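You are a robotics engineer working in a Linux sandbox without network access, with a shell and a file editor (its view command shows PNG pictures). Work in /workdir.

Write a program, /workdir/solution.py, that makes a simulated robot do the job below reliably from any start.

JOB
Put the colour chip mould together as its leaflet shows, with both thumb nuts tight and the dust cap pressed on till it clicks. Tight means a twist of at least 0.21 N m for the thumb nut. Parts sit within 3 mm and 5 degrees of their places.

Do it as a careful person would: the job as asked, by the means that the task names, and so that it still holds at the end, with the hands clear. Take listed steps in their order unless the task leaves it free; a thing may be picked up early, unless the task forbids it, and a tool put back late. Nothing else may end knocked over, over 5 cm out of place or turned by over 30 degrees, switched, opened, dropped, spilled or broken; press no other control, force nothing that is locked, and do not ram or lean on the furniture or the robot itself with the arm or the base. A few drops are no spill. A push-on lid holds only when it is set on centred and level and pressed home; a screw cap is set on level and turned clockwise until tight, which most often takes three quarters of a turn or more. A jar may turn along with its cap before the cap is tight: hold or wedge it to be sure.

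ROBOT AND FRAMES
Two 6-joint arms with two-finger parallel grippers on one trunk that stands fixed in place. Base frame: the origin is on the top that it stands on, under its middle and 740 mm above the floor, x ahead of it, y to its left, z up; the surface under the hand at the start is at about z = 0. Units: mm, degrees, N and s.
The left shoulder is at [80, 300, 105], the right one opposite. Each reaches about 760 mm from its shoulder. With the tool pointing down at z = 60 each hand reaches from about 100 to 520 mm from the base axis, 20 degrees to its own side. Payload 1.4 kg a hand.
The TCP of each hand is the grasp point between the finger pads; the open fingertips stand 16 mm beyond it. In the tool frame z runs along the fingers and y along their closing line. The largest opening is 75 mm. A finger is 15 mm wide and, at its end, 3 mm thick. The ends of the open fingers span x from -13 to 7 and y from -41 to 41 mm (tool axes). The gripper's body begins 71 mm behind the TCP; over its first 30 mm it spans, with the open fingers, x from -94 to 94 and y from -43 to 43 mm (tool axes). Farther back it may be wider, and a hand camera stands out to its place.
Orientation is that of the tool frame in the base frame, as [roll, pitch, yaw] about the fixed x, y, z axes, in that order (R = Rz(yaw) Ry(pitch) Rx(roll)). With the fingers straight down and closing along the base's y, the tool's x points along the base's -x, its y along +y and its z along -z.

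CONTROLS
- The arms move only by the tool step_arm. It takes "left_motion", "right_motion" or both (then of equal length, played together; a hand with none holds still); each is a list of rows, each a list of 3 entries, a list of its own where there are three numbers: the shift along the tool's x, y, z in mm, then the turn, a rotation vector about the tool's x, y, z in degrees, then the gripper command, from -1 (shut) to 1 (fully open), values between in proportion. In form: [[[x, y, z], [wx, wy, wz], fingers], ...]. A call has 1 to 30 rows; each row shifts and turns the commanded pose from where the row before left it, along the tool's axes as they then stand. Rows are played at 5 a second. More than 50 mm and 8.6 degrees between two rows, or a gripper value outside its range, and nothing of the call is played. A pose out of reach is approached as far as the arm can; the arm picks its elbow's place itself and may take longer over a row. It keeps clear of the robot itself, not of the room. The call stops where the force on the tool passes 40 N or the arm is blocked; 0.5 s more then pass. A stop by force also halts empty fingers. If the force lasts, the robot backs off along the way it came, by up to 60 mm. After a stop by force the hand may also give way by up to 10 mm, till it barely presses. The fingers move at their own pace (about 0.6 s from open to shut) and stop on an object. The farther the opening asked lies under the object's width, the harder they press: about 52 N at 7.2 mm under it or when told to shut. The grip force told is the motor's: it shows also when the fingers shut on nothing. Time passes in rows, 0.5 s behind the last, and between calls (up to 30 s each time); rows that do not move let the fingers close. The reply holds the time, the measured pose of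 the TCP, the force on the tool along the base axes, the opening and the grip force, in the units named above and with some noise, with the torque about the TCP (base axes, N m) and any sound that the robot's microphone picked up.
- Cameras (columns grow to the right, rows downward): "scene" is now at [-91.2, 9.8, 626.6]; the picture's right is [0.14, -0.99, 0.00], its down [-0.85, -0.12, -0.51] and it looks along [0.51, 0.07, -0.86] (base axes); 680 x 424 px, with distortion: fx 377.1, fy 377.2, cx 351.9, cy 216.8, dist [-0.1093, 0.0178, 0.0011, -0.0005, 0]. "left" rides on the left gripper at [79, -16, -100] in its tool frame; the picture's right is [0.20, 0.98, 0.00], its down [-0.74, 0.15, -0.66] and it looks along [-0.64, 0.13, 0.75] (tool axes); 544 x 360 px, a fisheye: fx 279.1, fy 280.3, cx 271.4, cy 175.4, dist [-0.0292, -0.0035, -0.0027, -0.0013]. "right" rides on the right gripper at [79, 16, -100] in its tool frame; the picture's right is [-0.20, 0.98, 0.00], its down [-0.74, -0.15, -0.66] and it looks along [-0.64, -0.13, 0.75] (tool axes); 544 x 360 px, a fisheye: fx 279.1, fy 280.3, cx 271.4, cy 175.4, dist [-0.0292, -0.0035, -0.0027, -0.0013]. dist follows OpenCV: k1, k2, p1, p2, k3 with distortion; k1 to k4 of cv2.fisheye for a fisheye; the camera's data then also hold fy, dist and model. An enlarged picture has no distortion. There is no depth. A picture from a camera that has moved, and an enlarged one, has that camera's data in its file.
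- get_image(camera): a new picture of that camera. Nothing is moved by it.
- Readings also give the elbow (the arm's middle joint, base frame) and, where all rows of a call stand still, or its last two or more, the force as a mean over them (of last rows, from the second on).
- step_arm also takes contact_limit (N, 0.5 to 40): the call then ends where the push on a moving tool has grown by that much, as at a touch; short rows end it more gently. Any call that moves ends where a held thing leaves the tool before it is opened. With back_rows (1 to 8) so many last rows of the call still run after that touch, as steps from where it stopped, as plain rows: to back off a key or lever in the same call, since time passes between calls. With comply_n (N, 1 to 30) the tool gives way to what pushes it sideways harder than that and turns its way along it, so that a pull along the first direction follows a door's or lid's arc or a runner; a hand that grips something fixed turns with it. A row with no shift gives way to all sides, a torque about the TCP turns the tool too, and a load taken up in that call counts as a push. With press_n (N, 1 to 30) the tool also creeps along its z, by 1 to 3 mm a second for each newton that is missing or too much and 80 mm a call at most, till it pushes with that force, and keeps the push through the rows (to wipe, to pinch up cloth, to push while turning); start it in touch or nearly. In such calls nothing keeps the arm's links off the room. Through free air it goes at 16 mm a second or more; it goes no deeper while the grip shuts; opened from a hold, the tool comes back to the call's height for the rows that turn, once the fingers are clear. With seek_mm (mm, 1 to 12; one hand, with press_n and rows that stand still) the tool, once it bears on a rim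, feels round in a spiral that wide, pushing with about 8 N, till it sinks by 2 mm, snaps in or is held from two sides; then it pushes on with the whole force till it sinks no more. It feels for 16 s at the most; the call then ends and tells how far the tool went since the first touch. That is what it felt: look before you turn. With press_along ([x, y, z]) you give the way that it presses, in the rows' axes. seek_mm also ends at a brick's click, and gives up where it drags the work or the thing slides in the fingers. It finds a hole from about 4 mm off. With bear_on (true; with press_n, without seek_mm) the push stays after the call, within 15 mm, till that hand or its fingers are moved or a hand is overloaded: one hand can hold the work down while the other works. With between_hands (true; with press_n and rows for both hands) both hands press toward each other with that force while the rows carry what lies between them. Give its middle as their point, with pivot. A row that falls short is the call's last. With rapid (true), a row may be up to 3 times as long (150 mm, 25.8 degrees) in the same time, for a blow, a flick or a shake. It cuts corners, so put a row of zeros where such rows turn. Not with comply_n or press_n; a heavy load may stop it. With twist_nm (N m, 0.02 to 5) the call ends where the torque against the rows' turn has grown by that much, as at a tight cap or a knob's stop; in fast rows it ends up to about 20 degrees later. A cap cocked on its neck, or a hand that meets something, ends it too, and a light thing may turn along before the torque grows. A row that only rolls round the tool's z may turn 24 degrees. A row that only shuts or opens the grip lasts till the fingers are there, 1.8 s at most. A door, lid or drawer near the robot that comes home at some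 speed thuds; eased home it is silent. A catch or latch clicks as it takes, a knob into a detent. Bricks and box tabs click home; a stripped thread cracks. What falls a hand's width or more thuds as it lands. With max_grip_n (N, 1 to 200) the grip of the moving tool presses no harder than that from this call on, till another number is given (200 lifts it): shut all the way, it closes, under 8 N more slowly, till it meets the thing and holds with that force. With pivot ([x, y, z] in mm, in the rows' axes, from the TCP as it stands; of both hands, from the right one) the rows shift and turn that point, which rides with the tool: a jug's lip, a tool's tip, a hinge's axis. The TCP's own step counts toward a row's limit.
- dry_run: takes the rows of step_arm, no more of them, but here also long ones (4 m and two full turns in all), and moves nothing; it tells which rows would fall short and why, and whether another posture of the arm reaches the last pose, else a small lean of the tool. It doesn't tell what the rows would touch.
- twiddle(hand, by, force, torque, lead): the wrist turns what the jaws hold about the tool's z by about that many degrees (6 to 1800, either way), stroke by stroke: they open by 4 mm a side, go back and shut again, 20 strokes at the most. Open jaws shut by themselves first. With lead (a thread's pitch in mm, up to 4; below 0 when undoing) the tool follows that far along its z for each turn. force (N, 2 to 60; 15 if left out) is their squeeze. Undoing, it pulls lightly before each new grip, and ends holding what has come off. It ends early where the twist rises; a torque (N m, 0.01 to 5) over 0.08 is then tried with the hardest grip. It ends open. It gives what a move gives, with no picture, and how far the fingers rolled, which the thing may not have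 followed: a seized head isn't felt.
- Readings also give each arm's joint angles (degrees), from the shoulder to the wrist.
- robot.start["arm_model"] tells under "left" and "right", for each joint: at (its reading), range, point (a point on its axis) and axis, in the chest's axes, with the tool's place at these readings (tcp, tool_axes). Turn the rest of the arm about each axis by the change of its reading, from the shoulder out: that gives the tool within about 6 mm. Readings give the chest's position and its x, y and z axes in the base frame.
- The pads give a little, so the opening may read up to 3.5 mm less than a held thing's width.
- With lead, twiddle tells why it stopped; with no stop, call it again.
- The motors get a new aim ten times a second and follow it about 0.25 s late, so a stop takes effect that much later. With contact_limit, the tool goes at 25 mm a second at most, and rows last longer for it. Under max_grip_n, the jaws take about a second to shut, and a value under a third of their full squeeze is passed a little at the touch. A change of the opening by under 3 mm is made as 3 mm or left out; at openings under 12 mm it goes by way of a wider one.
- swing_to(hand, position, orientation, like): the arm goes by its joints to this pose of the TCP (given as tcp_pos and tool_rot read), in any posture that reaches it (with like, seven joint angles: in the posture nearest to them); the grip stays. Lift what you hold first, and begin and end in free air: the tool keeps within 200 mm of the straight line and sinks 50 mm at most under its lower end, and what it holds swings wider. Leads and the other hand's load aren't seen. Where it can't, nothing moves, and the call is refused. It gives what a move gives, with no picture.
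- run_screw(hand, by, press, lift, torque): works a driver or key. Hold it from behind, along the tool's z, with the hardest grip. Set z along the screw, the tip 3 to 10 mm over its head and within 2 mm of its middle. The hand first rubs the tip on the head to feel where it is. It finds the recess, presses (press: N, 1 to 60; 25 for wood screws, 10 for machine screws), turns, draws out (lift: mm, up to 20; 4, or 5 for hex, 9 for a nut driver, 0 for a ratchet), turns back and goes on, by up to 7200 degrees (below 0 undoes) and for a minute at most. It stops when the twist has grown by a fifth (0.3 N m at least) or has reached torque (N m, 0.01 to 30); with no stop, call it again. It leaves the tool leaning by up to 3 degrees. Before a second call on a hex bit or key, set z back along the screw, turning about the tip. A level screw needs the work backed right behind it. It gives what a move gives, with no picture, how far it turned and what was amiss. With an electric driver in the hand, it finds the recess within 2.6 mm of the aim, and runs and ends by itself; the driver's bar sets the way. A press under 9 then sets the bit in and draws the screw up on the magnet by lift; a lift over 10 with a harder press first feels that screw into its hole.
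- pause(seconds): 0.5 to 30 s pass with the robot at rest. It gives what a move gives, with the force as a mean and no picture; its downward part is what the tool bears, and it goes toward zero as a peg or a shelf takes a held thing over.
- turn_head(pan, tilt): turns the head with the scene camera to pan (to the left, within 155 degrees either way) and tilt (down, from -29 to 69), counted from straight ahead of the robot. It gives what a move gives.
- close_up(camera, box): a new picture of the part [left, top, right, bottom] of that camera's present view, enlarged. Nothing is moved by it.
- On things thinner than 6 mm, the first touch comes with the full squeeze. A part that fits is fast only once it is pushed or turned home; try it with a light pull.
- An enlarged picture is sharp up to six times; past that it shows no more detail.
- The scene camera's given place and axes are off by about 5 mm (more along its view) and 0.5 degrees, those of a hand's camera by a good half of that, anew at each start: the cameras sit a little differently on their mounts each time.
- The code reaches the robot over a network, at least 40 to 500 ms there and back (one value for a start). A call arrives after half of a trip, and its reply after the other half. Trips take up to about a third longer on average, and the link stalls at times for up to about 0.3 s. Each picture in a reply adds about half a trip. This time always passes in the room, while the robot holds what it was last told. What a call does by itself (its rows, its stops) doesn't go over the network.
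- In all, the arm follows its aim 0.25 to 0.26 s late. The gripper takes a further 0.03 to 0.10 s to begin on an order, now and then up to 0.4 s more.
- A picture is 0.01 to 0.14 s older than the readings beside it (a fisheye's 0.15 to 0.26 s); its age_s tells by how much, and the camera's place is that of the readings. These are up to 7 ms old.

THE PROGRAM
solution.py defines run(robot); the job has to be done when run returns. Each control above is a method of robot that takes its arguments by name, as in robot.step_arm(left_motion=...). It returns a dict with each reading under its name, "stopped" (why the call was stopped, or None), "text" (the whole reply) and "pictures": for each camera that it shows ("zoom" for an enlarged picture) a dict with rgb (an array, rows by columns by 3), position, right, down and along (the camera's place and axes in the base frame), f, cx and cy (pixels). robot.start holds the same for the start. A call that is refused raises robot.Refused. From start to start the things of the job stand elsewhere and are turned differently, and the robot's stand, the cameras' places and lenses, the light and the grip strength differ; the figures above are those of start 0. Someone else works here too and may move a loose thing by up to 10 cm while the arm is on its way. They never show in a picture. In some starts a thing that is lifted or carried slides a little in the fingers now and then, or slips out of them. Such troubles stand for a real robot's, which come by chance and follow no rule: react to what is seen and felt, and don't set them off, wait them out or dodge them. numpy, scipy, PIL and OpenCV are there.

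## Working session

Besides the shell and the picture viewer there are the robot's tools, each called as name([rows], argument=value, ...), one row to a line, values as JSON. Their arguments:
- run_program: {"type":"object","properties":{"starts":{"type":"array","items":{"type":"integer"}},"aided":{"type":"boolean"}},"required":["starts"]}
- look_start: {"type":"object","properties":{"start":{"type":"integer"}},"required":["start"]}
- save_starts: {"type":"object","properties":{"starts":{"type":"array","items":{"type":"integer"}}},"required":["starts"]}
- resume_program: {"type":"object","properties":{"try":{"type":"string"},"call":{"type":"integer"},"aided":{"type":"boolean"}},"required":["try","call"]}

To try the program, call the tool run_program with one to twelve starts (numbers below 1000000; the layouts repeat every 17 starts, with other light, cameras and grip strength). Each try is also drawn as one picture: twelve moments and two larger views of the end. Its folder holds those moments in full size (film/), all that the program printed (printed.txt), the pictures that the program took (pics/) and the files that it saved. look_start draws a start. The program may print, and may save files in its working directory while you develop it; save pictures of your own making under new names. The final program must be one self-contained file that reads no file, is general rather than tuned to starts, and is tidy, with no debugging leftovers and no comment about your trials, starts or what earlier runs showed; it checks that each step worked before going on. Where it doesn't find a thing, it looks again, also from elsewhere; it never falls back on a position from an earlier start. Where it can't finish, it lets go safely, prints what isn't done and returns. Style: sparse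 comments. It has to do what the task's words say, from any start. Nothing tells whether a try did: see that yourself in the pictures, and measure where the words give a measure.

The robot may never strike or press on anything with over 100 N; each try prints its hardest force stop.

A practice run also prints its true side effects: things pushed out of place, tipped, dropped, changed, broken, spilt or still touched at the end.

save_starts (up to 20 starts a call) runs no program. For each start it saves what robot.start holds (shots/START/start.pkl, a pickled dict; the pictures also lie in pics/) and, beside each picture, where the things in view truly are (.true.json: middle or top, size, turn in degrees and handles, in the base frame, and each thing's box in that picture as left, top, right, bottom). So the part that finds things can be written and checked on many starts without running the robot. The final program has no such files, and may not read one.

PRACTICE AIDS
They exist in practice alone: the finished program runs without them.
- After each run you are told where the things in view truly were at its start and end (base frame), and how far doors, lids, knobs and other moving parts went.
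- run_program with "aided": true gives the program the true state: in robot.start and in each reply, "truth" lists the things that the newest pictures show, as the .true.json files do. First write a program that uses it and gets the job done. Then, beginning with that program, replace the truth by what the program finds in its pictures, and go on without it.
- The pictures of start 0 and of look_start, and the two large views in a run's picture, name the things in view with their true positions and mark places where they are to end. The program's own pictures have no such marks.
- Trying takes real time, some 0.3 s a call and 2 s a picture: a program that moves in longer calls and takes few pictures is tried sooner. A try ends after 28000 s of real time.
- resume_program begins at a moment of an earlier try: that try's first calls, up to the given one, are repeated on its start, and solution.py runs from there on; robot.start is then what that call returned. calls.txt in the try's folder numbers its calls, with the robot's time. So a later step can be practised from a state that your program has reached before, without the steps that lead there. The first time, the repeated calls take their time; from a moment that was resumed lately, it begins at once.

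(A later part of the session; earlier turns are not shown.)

View /workdir/v/a.png

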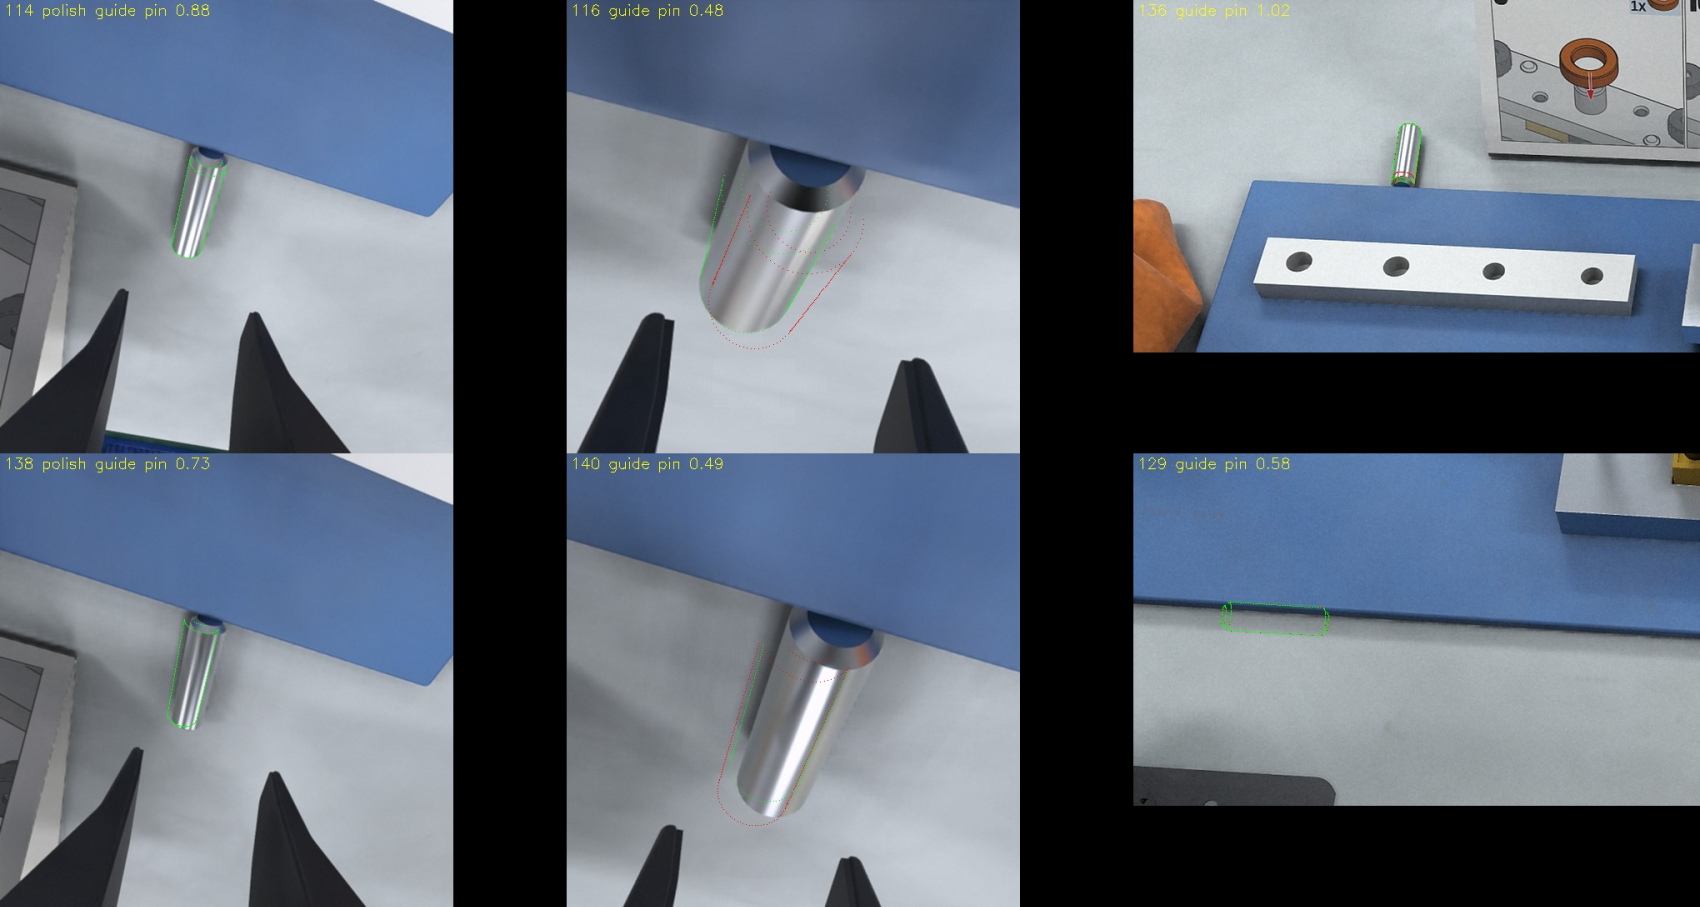

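```bash
cd /workdir; awk '/INSTALLED core pin/,/END/' runs/030_start80/log.txt | cut -c1-195 | head -130
```

```text
 1206 INSTALLED core pin [ -0.2   0.1  -0.   -0.   -0.  105. ] clock 553.1 call 334
 1206 STATE setting in the core pin 334
 1211 plan core pin left cost 70.0 from [484.8 256.   17.7] z [ 4.  -0.1 -9.2] to [307.  261.6  25.9] z [ 1.9 -3.3 -9.2] seat None [22, 22]
 1218   grip left 34.8 -> 34.7 0.2
 1219   o95 core pin score 0.98 seen 43 sur 3 d [-2.6  2.1 -5.4] [ 0.  -0.6  0.5] at [486.9 258.   -0.6] TRUE [480 254   5] t90 y90.0
 1219   o96 polish core pin 0.98 [486.9 258.   -0.6] axis [10.  -0.1  0.3] TRUE [480 254   5] t90 y90.0
 1219   o97 core pin score 0.98 seen 41 sur 1 d [ 5.1  0.5 -5.1] [-0.   0.1  0.2] at [486.7 257.9  -0.2] TRUE [480 254   5] t90 y90.0
 1223 plan core pin left cost 70.0 from [482.8 257.6  17.7] z [ 3.8 -0.  -9.2] to [308.8 258.2  25.9] z [ 1.9 -3.3 -9.2] seat None [22, 22]
 1227   grip left 22 -> 21.4 0.1
 1227   go [482.8 257.6  52.7] miss [-2.8  0.4  2.6] [ 0.1 -0.1 -0.4] lag [0. 0. 0.]
 1229   go [482.8 257.6  31. ] miss [-0.6  0.8  0.7] [ 0.1 -0.1 -0.3] lag [ 0.7 -0.4 -2.3]
 1230   o98 core pin score 0.93 seen 34 sur 4 d [ 0.9  0.6 -1.6] [ 0.  -0.3 -0.2] at [484.2 258.2   3.1] TRUE [480 254   5] t90 y90.0
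 1232   go [480.6 257.8  21.8] miss [-0.2 -0.3 -0.2] [ 0.1  0.  -0.1] lag [ 0.1 -2.5 -2.8]
 1236   go [480.6 257.8  17.8] miss [ 0.9 -0.5 -0.1] [-0.  -0.6 -0.1] lag [-3.3 -0.9 -4.6]
 1237   grip left 0 -> 8.6 51.0
 1240   go [481.4 258.2  62.3] miss [-0.1  0.2  1.5] [-0.  -0.1 -0. ] lag [ 0.3 -1.2  2.1]
 1241   o99 core pin score 0.85 seen 69 sur 2 d [ 1.3  0.2 -0.7] [ 0.   0.8 -0.1] at [482.2 258.8  50.3] TRUE [479 256  51] t90 y86.0
 1241   held [ 6.  -0.1  9.9] axis [-52.3  -0.1  23.4]
 1247   o100 core pin score 0.84 seen 70 sur 0 d [ 1.5 -2.  -1.6] [-0. -0. -0.] at [310.7 257.2  42.8] TRUE [307 254  42] t90 y28.0
 1247   held [ 6.2 -0.1  9.7] axis [-52.3  -0.2  23.4]
 1250   go [310.  256.4  29.3] miss [-0.3  0.1  0.7] [0.4 0.1 0. ] lag [ 0.8 -1.1 -0.5]
 1256   grip left 22 -> 21.4 0.1
 1261 plan core pin left cost 47.8 from [299.3 274.1  28.6] z [ 3.1 -5.2 -8. ] to [ 265.4 -155.3   40.9] z [ 6.9 -4.  -6.1] seat None [22, 22]
 1271   grip left 34.8 -> 34.7 0.0
 1272   o101 core pin score 0.89 seen 88 sur 0 d [ 1.7 -2.1 -5.2] [-0.7 -0.4  0.1] at [310.3 256.1  10. ] TRUE [307 254  13] t90 y30.0
 1273   o102 polish core pin 0.89 [310.3 256.1  10.1] axis [ 5.  -8.6  0. ] TRUE [307 254  13] t90 y30.0
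 1273   o103 core pin score 0.89 seen 88 sur 1 d [-0.  -0.4 -3. ] [-0.2 -0.2  0. ] at [310.3 256.1   9.9] TRUE [307 254  13] t90 y30.0
 1275 plan core pin left cost 46.2 from [300.4 272.6  26.4] z [ 3.1 -5.3 -7.9] to [ 265.5 -155.3   40.9] z [ 6.9 -4.  -6.1] seat None [22, 22]
 1279   grip left 22 -> 21.4 0.0
 1279   go [300.4 272.6  61.4] miss [-0.1  1.5  1.1] [ 0.2  0.1 -0.1] lag [0. 0. 0.]
 1288   go [300.4 272.6  38.3] miss [-0.4 -0.1 -0.8] [ 0.1  0.4 -0.2] lag [-0.8 -1.6 -0.6]
 1289   o104 core pin score 0.93 seen 90 sur 4 d [-0.2 -2.  -2.5] [ 0.5  0.1 -0.2] at [309.6 254.6  10.6] TRUE [307 254  13] t90 y30.0
 1290   go [300.5 271.   30.6] miss [-0.5 -0.6  0.5] [ 0.1 -0.1 -0.1] lag [-0.8 -1.6 -0.6]
 1293   go [300.5 271.   26.6] miss [-0.7 -0.  -0.6] [0.  0.1 0.2] lag [-0.2 -1.4 -1. ]
 1295   grip left 0 -> 8.6 50.8
 1297   go [300.1 270.8  70.8] miss [-1.4 -0.8 -1.1] [0.  0.  0.1] lag [-0.2 -1.4 -1. ]
 1299   o105 core pin score 0.93 seen 71 sur 8 d [ 0.3 -0.4 -2.7] [-0.2 -0.1  1.9] at [308.3 254.1  54.4] TRUE [305 253  57] t90 y32.0
 1299   held [ 7.2 -0.3 21.2] axis [45.6 -1.8 34.6]
 1315   o106 core pin score 0.60 seen 77 sur 15 d [ 3.2 -0.9 -2.9] [1.3 2.  0.1] at [ 280.2 -161.3   46.6] TRUE [ 274 -168   48] t162 y-41.0
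 1315   held [ 9.2 -0.  22.7] axis [47.  -1.7 32.8]
 1317   go [ 265.2 -155.8   48. ] miss [ 0.3  0.4 -0.7] [0.  0.4 0.1] lag [-0.2 -1.4 -1. ]
 1323   grip left 22 -> 21.4 0.1
 1326 plan core pin right cost 19.3 from [ 276.6 -164.3   40.7] z [ 1.1  0.6 -9.9] to [260.7 -21.   61.2] z [ 1.   0.9 -9.9] seat 0 [22, 22]
 1342   grip right 34.8 -> 35.1 0.0
 1344   o107 core pin score 0.46 seen 69 sur 12 d [-7.9 -4.5 -9.2] [ 3.8 -3.4 -0.1] at [ 270.5 -167.8   13.2] TRUE [ 264 -163   13] t90 y-116.0
 1346   o108 polish core pin 0.90 [ 269.  -160.6   10.3] axis [-8.9  4.5 -0.3] TRUE [ 264 -163   13] t90 y-116.0
 1346   o109 core pin score 0.90 seen 93 sur 1 d [ 0.9  0.5 -2. ] [-0.1 -0.5  0.3] at [ 268.7 -160.7   10.9] TRUE [ 264 -163   13] t90 y-116.0
 1350 plan core pin right cost 67.0 from [ 267.7 -161.9   26. ] z [  0.  -0. -10.] to [ 278.  -162.3   25.9] z [ -0.   0. -10.] seat None [22, 22]
 1357   grip right 34.8 -> 35.1 0.1
 1359   o110 core pin score 0.12 seen 91 sur 0 d [ 0.5 -0.4 -3.1] [0.1 0.3 1.3] at [ 267.4 -161.9    9.9] TRUE [ 194 -222   13] t90 y-116.0
 1360   o111 polish core pin 0.22 [ 277.6 -193.    17.7] axis [-2.9 -3.   9.1] TRUE [ 194 -222   13] t90 y-116.0
 1360 TROUBLE the core pin is not where it was call 403 in ['install', 'approach', 'inspect']
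 1361   grip right 45.1 -> 44.9 0.0
 1405   o112 core pin score 0.90 seen 79 sur 1 d [ 1.7 -1.3 -3.7] [-0.2 -0.4 -0.1] at [ 201.3 -220.8    9.2] TRUE [ 194 -222   13] t90 y-116.0
 1405 scan core pin 13 [[199.0, -220.0, 13.0]]
 1418 plan core pin right cost 49.8 from [ 212.7 -226.1   26.3] z [-5.4  2.7 -8. ] to [338.7 154.6  37.4] z [ 0.   7.9 -6.1] seat None [22, 22]
 1425   grip right 34.8 -> 35.1 0.1
 1426   o113 core pin score 0.90 seen 88 sur 2 d [-4.3 -0.9 -2.5] [0.3 0.9 0.4] at [ 195.2 -220.4   10.4] TRUE [ 194 -222   13] t90 y-116.0
 1427   o114 polish core pin 0.90 [ 195.2 -220.4   10.3] axis [-9.   4.4  0.1] TRUE [ 194 -222   13] t90 y-116.0
 1427   o115 core pin score 0.90 seen 89 sur 0 d [-0.2 -0.1 -2.5] [0.  0.1 0. ] at [ 195.2 -220.4   10.4] TRUE [ 194 -222   13] t90 y-116.0
 1434 plan core pin right cost 48.2 from [ 212.  -228.2   26.1] z [-5.5  2.7 -7.9] to [338.7 154.6  40.9] z [ 0.   7.9 -6.1] seat None [22, 22]
 1435   grip right 22 -> 21.8 0.2
 1435   go [ 212.  -228.2   61.1] miss [-1.4 -1.4  1.5] [-0.1 -0.2  0.1] lag [0. 0. 0.]
 1437   go [ 212.  -228.2   38. ] miss [-0.4 -1.3 -0.8] [-0.1 -0.2  0.1] lag [ 0.6  0.9 -0.6]
 1438   o116 core pin score 0.94 seen 92 sur 0 d [-0.6  0.2 -1.1] [-0.   0.1 -0.1] at [ 194.9 -219.8   11.7] TRUE [ 194 -222   13] t90 y-116.0
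 1446   go [ 211.9 -227.9   30.1] miss [-1.5 -0.6  0.6] [-0.2  0.1  0.1] lag [ 1.2  3.7 -2. ]
 1455   go [ 211.9 -227.9   26.1] miss [-2.  -0.7 -0.4] [-1.4  1.8 -0.1] lag [ 6.5  7.  -8.4]
 1457   grip right 0 -> 16.4 51.5
 1460   grip right 22 -> 22.2 0.1
 1460 TROUBLE the core pin is not where it was call 453 in ['install', 'take']
 1464   grip right 32.2 -> 32.0 0.1
 1511   o117 core pin score 0.88 seen 61 sur 0 d [-0.1  0.1  0.2] [-0. -0. -0.] at [ 199.3 -219.3   13.1] TRUE [ 194 -222   13] t90 y-116.0
 1511 scan core pin 14 [[199.0, -219.0, 13.0]]
 1529 plan core pin right cost 70.6 from [ 205.4 -222.3   25.9] z [-1.2  0.6 -9.9] to [ 273.6 -156.    25.9] z [ 0.7 -1.1 -9.9] seat None [22, 22]
 1533   grip right 34.8 -> 35.5 0.0
 1535   o118 core pin score 0.92 seen 90 sur 3 d [-2.5 -2.2 -2.6] [-0.8 -1.   0.6] at [ 196.9 -221.5   10.3] TRUE [ 194 -222   13] t90 y-116.0
 1535   o119 polish core pin 0.92 [ 196.9 -221.5   10.3] axis [ 9.  -4.4  0.2] TRUE [ 194 -222   13] t90 y-116.0
 1535   o120 core pin score 0.92 seen 92 sur 2 d [ 0.4 -0.6 -2. ] [-0.3 -0.3 -0.1] at [ 196.7 -221.3   10.9] TRUE [ 194 -222   13] t90 y-116.0
 1542 plan core pin right cost 57.8 from [ 209.8 -227.5   26. ] z [-5.4  2.7 -8. ] to [338.6 154.6  37.4] z [ 0.   7.9 -6.1] seat None [22, 22]
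 1545   grip right 34.8 -> 35.5 0.1
 1546   o121 core pin score 0.91 seen 91 sur 0 d [-0.6  0.3 -1.2] [ 0.2  0.4 -0.3] at [ 195.8 -220.7   11.4] TRUE [ 194 -222   13] t90 y-116.0
 1547   o122 polish core pin 0.91 [ 195.8 -220.7   11.4] axis [ 9.  -4.4 -0. ] TRUE [ 194 -222   13] t90 y-116.0
 1548   o123 core pin score 0.91 seen 91 sur 0 d [-0.2 -0.1 -1.4] [0. 0. 0.] at [ 195.8 -220.7   11.5] TRUE [ 194 -222   13] t90 y-116.0
 1555 plan core pin right cost 57.5 from [ 209.3 -227.1   26.1] z [-5.5  2.7 -7.9] to [338.6 154.6  37.4] z [ 0.   7.9 -6.1] seat None [22, 22]
 1556   grip right 22 -> 22.2 0.1
 1558   go [ 209.3 -227.1   61.1] miss [ 0.7  1.5 -1.1] [-0.1  0.2 -0.4] lag [-0.2  1.7 -0.3]
 1559   go [ 209.3 -227.1   38. ] miss [-1.   0.8  1.4] [ 0.   0.1 -0.4] lag [-0.2  1.7 -0.3]
 1560   o124 core pin score 0.94 seen 94 sur 1 d [-0.4  0.3 -0.3] [-0.1 -0.4  0. ] at [ 195.6 -220.1   12.5] TRUE [ 194 -222   13] t90 y-116.0
 1563   go [ 208.8 -226.8   30.2] miss [0.6 0.3 1.4] [ 0.3 -0.3 -0.2] lag [-0.3  1.1 -1.7]
 1571   go [ 208.8 -226.8   26.2] miss [3.  3.4 1.5] [ 2.3 -1.5 -0.3] lag [ -6.8  -4.  -10. ]
 1574   grip right 0 -> 0.0 39.2
 1577   grip right 22 -> 21.8 0.0
 1577 TROUBLE the core pin is not where it was call 506 in ['install', 'take']
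 1579   grip right 31.8 -> 32.0 0.1
 1653   o125 core pin score 0.63 seen 100 sur 0 d [-0.7 -0.2  3.6] [-0.   0.1  0. ] at [36.6 35.1  9.6] TRUE [234  52  43] t0 y16.0
 1653 scan core pin 17 [[37.0, 35.0, 6.0]]
 1714 plan NONE core pin [37.3 35.3  6.5] [-10.   -0.    0.9]
 1722   o126 core pin score 0.18 seen 88 sur 3 d [ 3.6  6.2 -3.9] [ 0.2 -0.  -0.2] at [40.8 41.5  2.6] TRUE [234  52  43] t0 y16.0
 1724   o127 polish core pin 0.25 [43.6  2.6  6.7] axis [-10.   -0.1   0. ] TRUE [234  52  43] t0 y16.0
 1724 TROUBLE the core pin is not where it was call 623 in ['install', 'approach', 'inspect']
 1725   grip left 31.4 -> 31.6 0.1
 1790   o128 core pin score 0.63 seen 100 sur 0 d [-1.  -0.3  4.7] [-0.   0.3  0. ] at [36.3 35.  10.7] TRUE [234  52  43] t0 y16.0
 1790 scan core pin 16 [[37.0, 35.0, 7.0]]
 1850 plan NONE core pin [37.3 35.2  6.5] [-10.   -0.    0.9]
 1859   o129 core pin score 0.21 seen 88 sur 4 d [ 4.5  5.2 -4.2] [ 0.2 -0.9 -0.6] at [41.8 40.4  2.4] TRUE [234  52  43] t0 y16.0
 1860   o130 polish core pin 0.35 [15.3  0.1  7.8] axis [ 9.8 -1.8  0.9] TRUE [234  52  43] t0 y16.0
 1860 TROUBLE the core pin is not where it was call 740 in ['install', 'approach', 'inspect']
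 1862   grip left 41.6 -> 41.7 0.0
 1922 scan core pin 16 []
 1987   o131 core pin score 0.72 seen 94 sur 0 d [ 1.4  0.1 -2.5] [-0.  0.  0.] at [233.4  12.6  51. ] TRUE [234  52  43] t0 y16.0
 1987 scan core pin 16 [[232.0, 13.0, 53.0]]
 1992 plan core pin left cost 44.8 from [238.5  12.5  65.3] z [-2.4  0.  -9.7] to [ 271.9 -156.8   34.2] z [ 5.  -5.  -7.1] seat None [22, 22]
 2013   grip left 34.8 -> 34.7 0.1
 2017   o132 core pin score 0.49 seen 97 sur 4 d [ 6.  -0.3 -1. ] [ 0.6 -1.3 -1.1] at [238.2  12.3  52.2] TRUE [234  52  43] t0 y16.0
 2019   o133 polish core pin 0.49 [238.2  12.3  52.2] axis [ 8.4 -0.3  5.4] TRUE [234  52  43] t0 y16.0
 2019 TROUBLE the core pin is not where it was call 800 in ['install', 'approach', 'inspect']
 2022   grip left 44.7 -> 44.5 0.1
 2066 scan core pin 15 []
 2122   o134 core pin score 0.69 seen 94 sur 0 d [ 1.3  0.1 -2.4] [-0.  0.  0.] at [233.4  12.7  51.1] TRUE [234  52  43] t0 y16.0
 2122 scan core pin 16 [[232.0, 13.0, 53.0]]
 2129 plan core pin right cost 46.1 from [235.1  12.6  63.2] z [-2.4  0.  -9.7] to [338.6 160.9  30.2] z [ 0.   7.1 -7.1] seat None [22, 22]
 2153   grip right 34.8 -> 35.1 0.0
 2156   o135 core pin score 0.95 seen 5 sur 0 d [ 1.   0.5 -0.5] [-0.2  0.4  0.3] at [233.2  13.1  52.7] TRUE [234  52  43] t0 y16.0
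 2157   o136 polish core pin 0.95 [233.2  13.1  52.7] axis [ 8.6 -0.   5.1] TRUE [234  52  43] t0 y16.0
 2157 END too many troubles cpu 420
```

```bash
cd /workdir && wc -l src/*.py && cat build.sh && cat src/a_geom.py src/b_parts.py
```

```text
  211 src/a_geom.py
  169 src/b_parts.py
  283 src/c_vision.py
  131 src/d_belief.py
  215 src/e_arm.py
  179 src/f_plan.py
  241 src/g_look.py
  319 src/h_job.py
  100 src/h_znuts.py
  218 src/i_job.py
 2066 total
#!/bin/bash
# usage: build.sh [extra dev files]
cd /workdir; cat src/*.py "$@" > solution.py; python3 -m py_compile solution.py
"""Assembles the colour chip mould with two arms, guided by edge models of its parts.

Poses are 4 x 4 matrices in mm; angles are degrees. A twist is (shift, turn) in a pose's own axes.
"""
from collections import Counter
from functools import lru_cache

import cv2
import numpy as np
from scipy.spatial import ConvexHull
from scipy.spatial.transform import Rotation

norm = np.linalg.norm
UP = np.array([0.0, 0.0, 1.0])


class Failed(Exception):
    """A step did not work."""


# ---------------------------------------------------------------- geometry

def turn(vector):
    return cv2.Rodrigues(np.radians(np.asarray(vector, float)))[0]


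def turn_of(R):
    return Rotation.from_matrix(R).as_rotvec(degrees=True)


def pose(p=(0, 0, 0), R=np.eye(3)):
    T = np.eye(4)
    T[:3, :3], T[:3, 3] = R, p
    return T


def spin(x=0.0, y=0.0, z=0.0):
    return pose(R=turn([x, y, z]))


def shift(x=0.0, y=0.0, z=0.0):
    return pose((x, y, z))


def raised(T, by):
    return shift(z=by) @ T


def drawn_back(T, by):
    """A tool's pose, raised in the plane between its fingers; next to an arm's foot it backs out along them."""
    cramped = np.hypot(T[0, 3] - 60, abs(T[1, 3]) - 300) < 135
    return pose(by * (-T[:3, 2] if cramped else unit(UP - T[2, 1] * T[:3, 1]))) @ T


def inv(T):
    return pose(-T[:3, :3].T @ T[:3, 3], T[:3, :3].T)


def apply(T, X):
    return np.asarray(X, float) @ T[:3, :3].T + T[:3, 3]


def moved(T, twist):
    return T @ pose(twist[:3], turn(twist[3:]))


def twist_to(A, B):
    D = inv(A) @ B
    return np.r_[D[:3, 3], turn_of(D[:3, :3])]


def unit(v):
    return v / (norm(v, axis=-1, keepdims=True) + 1e-12)


def angle(a, b):
    return np.degrees(np.arctan2(norm(np.cross(a, b)), np.dot(a, b)))


def swing(a, b):
    """The shortest turn that takes direction a to direction b."""
    return turn(unit(np.cross(a, b)) * angle(a, b))


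def corners(low, high):
    return np.array([[x, y, z] for x in (low[0], high[0]) for y in (low[1], high[1])
                     for z in (low[2], high[2])], float)


def ring(x, y, z, r, n):
    a = np.arange(n) * 2 * np.pi / n
    return np.column_stack([x + r * np.cos(a), y + r * np.sin(a), np.full(n, float(z))])


def block(low, high):
    return Solid(corners(low, high))


class Solid:
    """A convex body."""

    def __init__(self, points):
        hull = ConvexHull(points)
        self.points = hull.points[hull.vertices]
        self.planes = np.unique(hull.equations.round(4), axis=0)
        self.middle = (self.points.min(0) + self.points.max(0)) / 2
        self.radius = norm(self.points - self.middle, axis=1).max()
        pairs = {(min(a, b), max(a, b)) for face in hull.simplices for a, b in zip(face, np.roll(face, 1))}
        skin = np.vstack([np.linspace(hull.points[a], hull.points[b], 12) for a, b in pairs])
        cells = np.round(skin / max(3.0, self.radius / 8))
        self.skin = np.vstack([self.points, skin[np.unique(cells, axis=0, return_index=True)[1]]])

    def distance(self, X):
        return (X @ self.planes[:, :3].T + self.planes[:, 3]).max(1)

    def hides(self, eye, X, grow):
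        """Which of the points X lie behind this body, seen from eye."""
        gap = self.planes[:, :3] @ eye + self.planes[:, 3] - grow
        rate = (X - eye) @ self.planes[:, :3].T + 1e-9
        at = -gap / rate
        enter = np.where(rate < 0, at, 0).max(1)
        return (enter > 0) & (enter < np.where(rate < 0, 1, at).min(1, initial=1))


class Shape:
    """The edges that a thing shows and the convex bodies that it is made of."""

    def __init__(self, step=1.0, solids=()):
        self.step = step
        self.edges = np.zeros((0, 7))
        self.walls = []
        self.solids = list(solids)

    def path(self, points, weight=1.0):
        points = np.asarray(points, float)
            n = max(1, round(norm(b - a) / self.step))
            X = a + np.outer((np.arange(n) + 0.5) / n, b - a)
            self.edges = np.r_[self.edges, np.c_[X, np.tile(np.r_[unit(b - a), weight], (n, 1))]]
        return self

    def frame(self, x, y, z, weight=1.0, at=(0, 0)):
        return self.path(np.add([(x, y, z), (-x, y, z), (-x, -y, z), (x, -y, z), (x, y, z)], (*at, 0)), weight)

    def circle(self, r, z, x=0.0, y=0.0, weight=1.0):
        n = max(20, round(2 * np.pi * r / self.step))
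        X = ring(x, y, z, r, n)
        self.edges = np.r_[self.edges, np.c_[X, np.cross(UP, X - (x, y, z)) / r, np.full(n, weight)]]
        return self

    def box(self, x, y, low, high, foot=1.0, at=(0, 0)):
        points = corners((-x, -y, low), (x, y, high)) + (*at, 0)
        self.solids.append(Solid(points))
        for post in points.reshape(4, 2, 3):
            self.path(post, foot)
        return self.frame(x, y, high, 1.0, at).frame(x, y, low, foot, at)

    def lathe(self, profile, x=0.0, y=0.0):
        """A convex turned body; profile lists (radius, height, weight of that rim)."""
        self.solids.append(Solid(np.vstack([ring(x, y, z, r, 24) for r, z, _ in profile])))
        for r, z, weight in profile:
            if weight:
                self.circle(r, z, x, y, weight)
        for (r, z, _), (r2, z2, _) in zip(profile, profile[1:]):
            if r == r2:
                self.walls.append((x, y, r, z, z2))
        return self

    def join(self, other, T):
        rows = other.edges.copy()
        rows[:, :3], rows[:, 3:6] = apply(T, rows[:, :3]), rows[:, 3:6] @ T[:3, :3].T
        rows[:, 6] *= other.step / self.step
        self.edges = np.r_[self.edges, rows]
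        self.solids += [Solid(apply(T, solid.points)) for solid in other.solids]
        return self

    def outline(self, eye):
        """Rows of point, direction and weight for the edges that are seen from eye."""
        rows = [self.edges]
        for x, y, r, low, high in self.walls:
            far = np.hypot(eye[0] - x, eye[1] - y)
            if far > r:
                n = max(2, round((high - low) / self.step))
                z = low + (np.arange(n) + 0.5) * (high - low) / n
                for side in (-1, 1):
                    a = np.arctan2(eye[1] - y, eye[0] - x) + side * np.arccos(r / far)
                    row = np.tile([x + r * np.cos(a), y + r * np.sin(a), 0, 0, 0, 1, 1], (n, 1))
                    row[:, 2] = z
                    rows.append(row)
        rows = np.vstack(rows)
        for solid in self.solids:
            rows = rows[~solid.hides(eye, rows[:, :3], -0.1)]
        return rows

    @property
    def points(self):
        return np.vstack([solid.points for solid in self.solids])


def gap(a, A, b, B, limit):
    """The distance between shapes a and b at poses A and B, or the limit if it is more."""
    there, back = inv(B) @ A, inv(A) @ B
    middles, radii = apply(there, [s.middle for s in a.solids]), np.array([s.radius for s in a.solids])
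    for other in b.solids:
        for i in np.flatnonzero(other.distance(middles) - radii < limit):
            solid = a.solids[i]
            limit = min(limit, other.distance(apply(there, solid.skin)).min(),
                        solid.distance(apply(back, other.skin)).min())
    return limit


# ---------------------------------------------------------------- the kit

BOARD_TOP = 8.0
PAD = np.array([-1.0, 0.0, 16.0])   # middle of the fingertips' end, in the tool's frame


class Kind:
    """A kind of thing, with the turns that leave it alike, the ways it may lie and the ways to grip it.

    A grip pinches the part at a height on its axis, with the fingertips a bite beyond that point.
    """

    def __init__(self, name, colour, shape, twins=(), turned=False, heights=(0,), bites=(0,), axes=(1,), count=1):
        self.name, self.colour, self.shape, self.turned, self.count = name, colour, shape, turned, count
        self.squeeze = 12 if colour == 'red' else 200
        self.half = shape.points.max(0)
        self.radius = norm(shape.points, axis=1).max()
        twins = [np.eye(4), *twins]
        self.alike = np.array([T @ spin(z=a) for T in twins for a in range(0, 360 if turned else 1, 15)])
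        self.faces = [np.eye(4), spin(y=90), spin(y=180)]
        if turned:
            self.faces = self.faces[:4 - len(twins)]
            tilts = [(0, 1), (25, 8), (55, 14), (90, 20), (125, 14), (155, 8), (180, 1)][:10 - 3 * len(twins)]
            ways = [(1, 1, lean, height, bite) for lean in np.arange(-142.5, 143, 7.5) for height in heights
                    for bite in bites if bite >= 2 or np.abs(turn([0, lean, 0])[0, ::2]) @ (5.1, bite) > 2.8]
            ways += [(2, 1, 0, 0, bite) for bite in bites if bite >= 2]
            attitudes = [spin(z=(180 if tilt == 90 and len(twins) > 1 else 360) * i / n) @ spin(y=tilt)
                         for tilt, n in tilts for i in range(n)]
        else:
            self.faces += [spin(x=90), spin(y=-90), spin(x=-90)][:5 - 2 * len(twins)]
            self.faces = self.faces if len(axes) > 1 else self.faces[:1]
            ways = [(axis, side, lean, 0, bite) for axis in axes for side in (1, -1)
                    for lean in (np.arange(-180, 180, 7.5) if len(axes) > 1 else range(-28, 29, 4)) for bite in bites]
            attitudes = [spin(z=a) @ face for face in self.faces
                         for a in np.arange(0, 360 if len(axes) > 1 else 180, 400 / self.radius)]
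        self.stances = [raised(T, -self.bottom(T)) for T in attitudes]
        self.grips = np.array([self.grip(*way) for way in ways])
        self.widths = np.array([2 * self.half[way[0]] for way in ways])
        self.flaws = np.array([0.35 * (max(bites) - bite) + 0.15 * abs(height - heights[0]) + 2 * (axis == 2)
                               for axis, _, _, height, bite in ways])

    @staticmethod
    def grip(axis, side, lean, height, bite):
        closing = side * np.eye(3)[axis]
        along = -UP if axis < 2 else np.eye(3)[0]
        R = np.column_stack([np.cross(closing, along), closing, along])
        return pose(height * UP, R) @ spin(y=lean) @ pose(bite * UP - PAD)

    def turn_between(self, A, B):
        """The angle between two poses of such a part, apart from turns that leave it alike."""
        D = inv(A) @ B @ self.alike
        cosine = D[:, 2, 2] if self.turned else (np.trace(D, axis1=1, axis2=2) - 2) / 2
        return np.degrees(np.arccos(min(1, cosine.max())))

    def bottom(self, T):
        return apply(T, self.shape.points)[:, 2].min()


def board_shape():
    shape = Shape(4.0).box(150, 320, 0, BOARD_TOP, 0).box(15, 95, BOARD_TOP, 20, 0.5, (85, 200))
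    shape.box(20, 20, BOARD_TOP, 22, 0.5, (87, -155))
    shape.solids += [block((42, y - 4, BOARD_TOP), (108, y + 4, 16)) for y in (18, -58)]
    return shape


def leaflet_shape():
    lean = spin(y=30)
    shape = Shape(4.0, [Solid(apply(lean, corners((0, -210, -2), (4, 210, 305))))])
    for y in (-210, -203, -101, 0, 101, 203, 210):
        shape.path(apply(lean, [(0, y, 8), (0, y, 180)]), 0.5)
    for z in (0, 7, 96):
        shape.path(apply(lean, [(0, -203, z), (0, 203, z)]))
    return shape


def stand_shape():
    """The head's pole and the feet of the arms."""
    shape = Shape(4.0).lathe([(42, 60, 0), (42, 300, 0)]).lathe([(54, 0, 0), (42, 60, 0)])
    for y in (-300, 300):
        shape.lathe([(42, 0, 0), (42, 55, 0), (60, 80, 0), (60, 140, 0)], 60, y)
        shape.solids.append(block((24, y - 100, 0), (96, y + 100, 3)))
    return shape


def bolster_shape():
    shape = Shape(2.0).box(95, 38, -22, 0, 0.3).frame(47.1, 21.8, 0)
    for k in (-1, 1):
        shape.circle(6.6, 0, 58 * k, -16 * k).lathe([(4, 0, 0), (4, 45.3, 0.3), (3, 46.3, 1)], 80 * k)
    return shape


def plate_shape():
    shape = Shape(2.0).box(95, 26, -7, 7, 0.3).circle(7.5, 7)
    for k in (-1, 1):
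        shape.circle(6.6, 7, 58 * k, -16 * k).circle(5, 7, 80 * k).circle(6, 7, 37.3 * k, 11 * k)
    return shape


def runner_shape():
    shape = Shape(1.0, [block((-10, -21, -13), (10, 21, 10)), block((-10, 3.2, 10), (10, 21, 13)),
                        block((-10, -21, 10), (10, -3.2, 13))]).frame(10, 21, -13)
    for k in (-1, 1):
        shape.path([(-10, 3.2 * k, 13), (-10, 21 * k, 13), (10, 21 * k, 13), (10, 3.2 * k, 13)])
        shape.path([(-10, 3.2 * k, 13), (10, 3.2 * k, 13)], 1.5)
        shape.path([(10 * k, -3.2, 13), (10 * k, -3.2, 10), (10 * k, 3.2, 10), (10 * k, 3.2, 13)], 2)
        for side in (-1, 1):
            shape.path([(10 * k, 21 * side, -13), (10 * k, 21 * side, 13)])
    return shape


def insert_shape():
    shape = Shape(1.0).box(18, 21, -13, 13).frame(13.9, 18.2, 13, 0.1, (2.1, 0)).circle(5.25, 11.5, 9.3, 11, 2.5)
    shape.path([(-18, -2, 13), (-18, -2, 12), (-18, 2, 12), (-18, 2, 13)], 3)
    shape.solids = [block((-18, -21, -13), (18, 21, 11.5)), block((-18, 18.2, 11.5), (18, 21, 13)),
                    block((-18, -21, 11.5), (18, -18.2, 13))]
    return shape


def pin_shape(r, h, bevel):
    return Shape(0.5).lathe([(r - bevel, -h, 1), (r, bevel - h, 1), (r, h - bevel, 1), (r - bevel, h, 1)])


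STAND = Kind('stand', None, stand_shape())
BOARD = Kind('kit board', 'blue', board_shape())
LEAFLET = Kind('leaflet', None, leaflet_shape())
FINGERS, CLOTH = (Kind(name, None, Shape(1.0, [block((0, 0, 0), (1, 1, 1))])) for name in ('fingers', 'cloth'))
BOLSTER = Kind('bolster', 'steel', bolster_shape(), [spin(z=180)])
RUNNER = Kind('runner block', 'black', runner_shape(), [spin(z=180)], bites=(-2.5, 2, 6), axes=(0, 1, 2))
INSERT = Kind('cavity insert', 'brass', insert_shape(), bites=(-2.5, 2, 6), axes=(0, 1, 2), count=2)
CORE_PIN = Kind('core pin', 'black', pin_shape(4.9, 14.5, 1.4), [spin(x=180)], True,
                heights=(2, 6, 9.5), bites=(0, 1.5, 3, 4.5, 7), count=2)
GUIDE_PIN = Kind('guide pin', 'steel', pin_shape(5.9, 21, 1.7), [spin(x=180)], True,
                 heights=(5, 11, 16), bites=(1, 2.2, 3.5, 5, 8), count=2)
PLATE = Kind('top plate', 'steel', plate_shape(), [spin(z=180)], bites=(5, 10))
NUT = Kind('thumb nut', 'black', Shape(0.7).lathe([(9.1, -9, 1), (9.1, -2.9, 0)])
           .lathe([(13.6, -2.9, 1), (13.6, 8, 0), (12.9, 9, 1)]).circle(4.2, 9).circle(4.2, -9),
           turned=True, heights=(3,), bites=(4, 7, 9.5), count=2)
BUSH = Kind('sprue bush', 'steel', Shape(0.7).lathe([(5.4, -17, 0.5), (6.8, -15.6, 0.5), (6.8, -3.2, 0)])
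            .lathe([(12, -3.2, 1), (12, 15.5, 1), (10.5, 17, 1)]),
            turned=True, heights=(7,), bites=(4, 7.5))
RING = Kind('locating ring', 'orange', Shape(1.0).lathe([(22, -5.5, 1), (22, 4.7, 1), (21.2, 5.5, 1)])
            .circle(13.4, 5.5).circle(13, -5.5), [spin(x=180)], True, bites=(2, 3.8))
CAP = Kind('dust cap', 'red', Shape(1.0).lathe([(15, -8, 1), (15, 6.5, 1), (13.5, 8, 1)]).circle(12, -8),
           turned=True, bites=(3, 6))
UPPER_ARM = Shape(4.0).lathe([(30, -55, 0), (62, -20, 0), (62, 264, 0)])
PARTS = (PLATE, INSERT, RING, CAP, RUNNER, NUT, BUSH, GUIDE_PIN, CORE_PIN)


@lru_cache(None)
def hand_shape(opening, side):
    """The hand in the tool's frame: two fingers, the body, the wrist and the camera."""
    z = np.array([16, 14.5, 7, 0, -6, -12, -30, -50, -70])
    front = np.array([5.2, 6.6, 7.2, 7.2, 7.3, 7.3, 9.2, 9.9, 11])
    back = np.array([-5, -6.9, -13.7, -19.4, -23, -27.9, -42.5, -53.4, -80])
    outer = opening / 2 + np.array([0, 2, 3, 4.2, 5.2, 6.1, 12.2, 20.1, 21])
    inner = opening / 2 + 0.04 * np.maximum(0, -6 - z)
    shape = Shape(1.0)
    for k in (-1, 1):
        shape.path(np.c_[front, k * outer, z][:-1])
        if opening > 30:
            shape.path(np.r_[[(front[0], k * inner[0], z[0])], np.c_[back, k * inner, z][:-1]])
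        for part in (slice(0, 6), slice(5, 9)):
            shape.solids.append(Solid(np.vstack([np.c_[x, k * y, z][part] for x in (front, back)
                                                 for y in (inner, outer)])))
    shape.solids += [block((-108, -46, -110), (18, 46, -66)), block((-85, -40, -205), (-3, 40, -110)),
                     block((0, -16 * side - 20, -135), (99, -16 * side + 20, -82))]
    return shape
```

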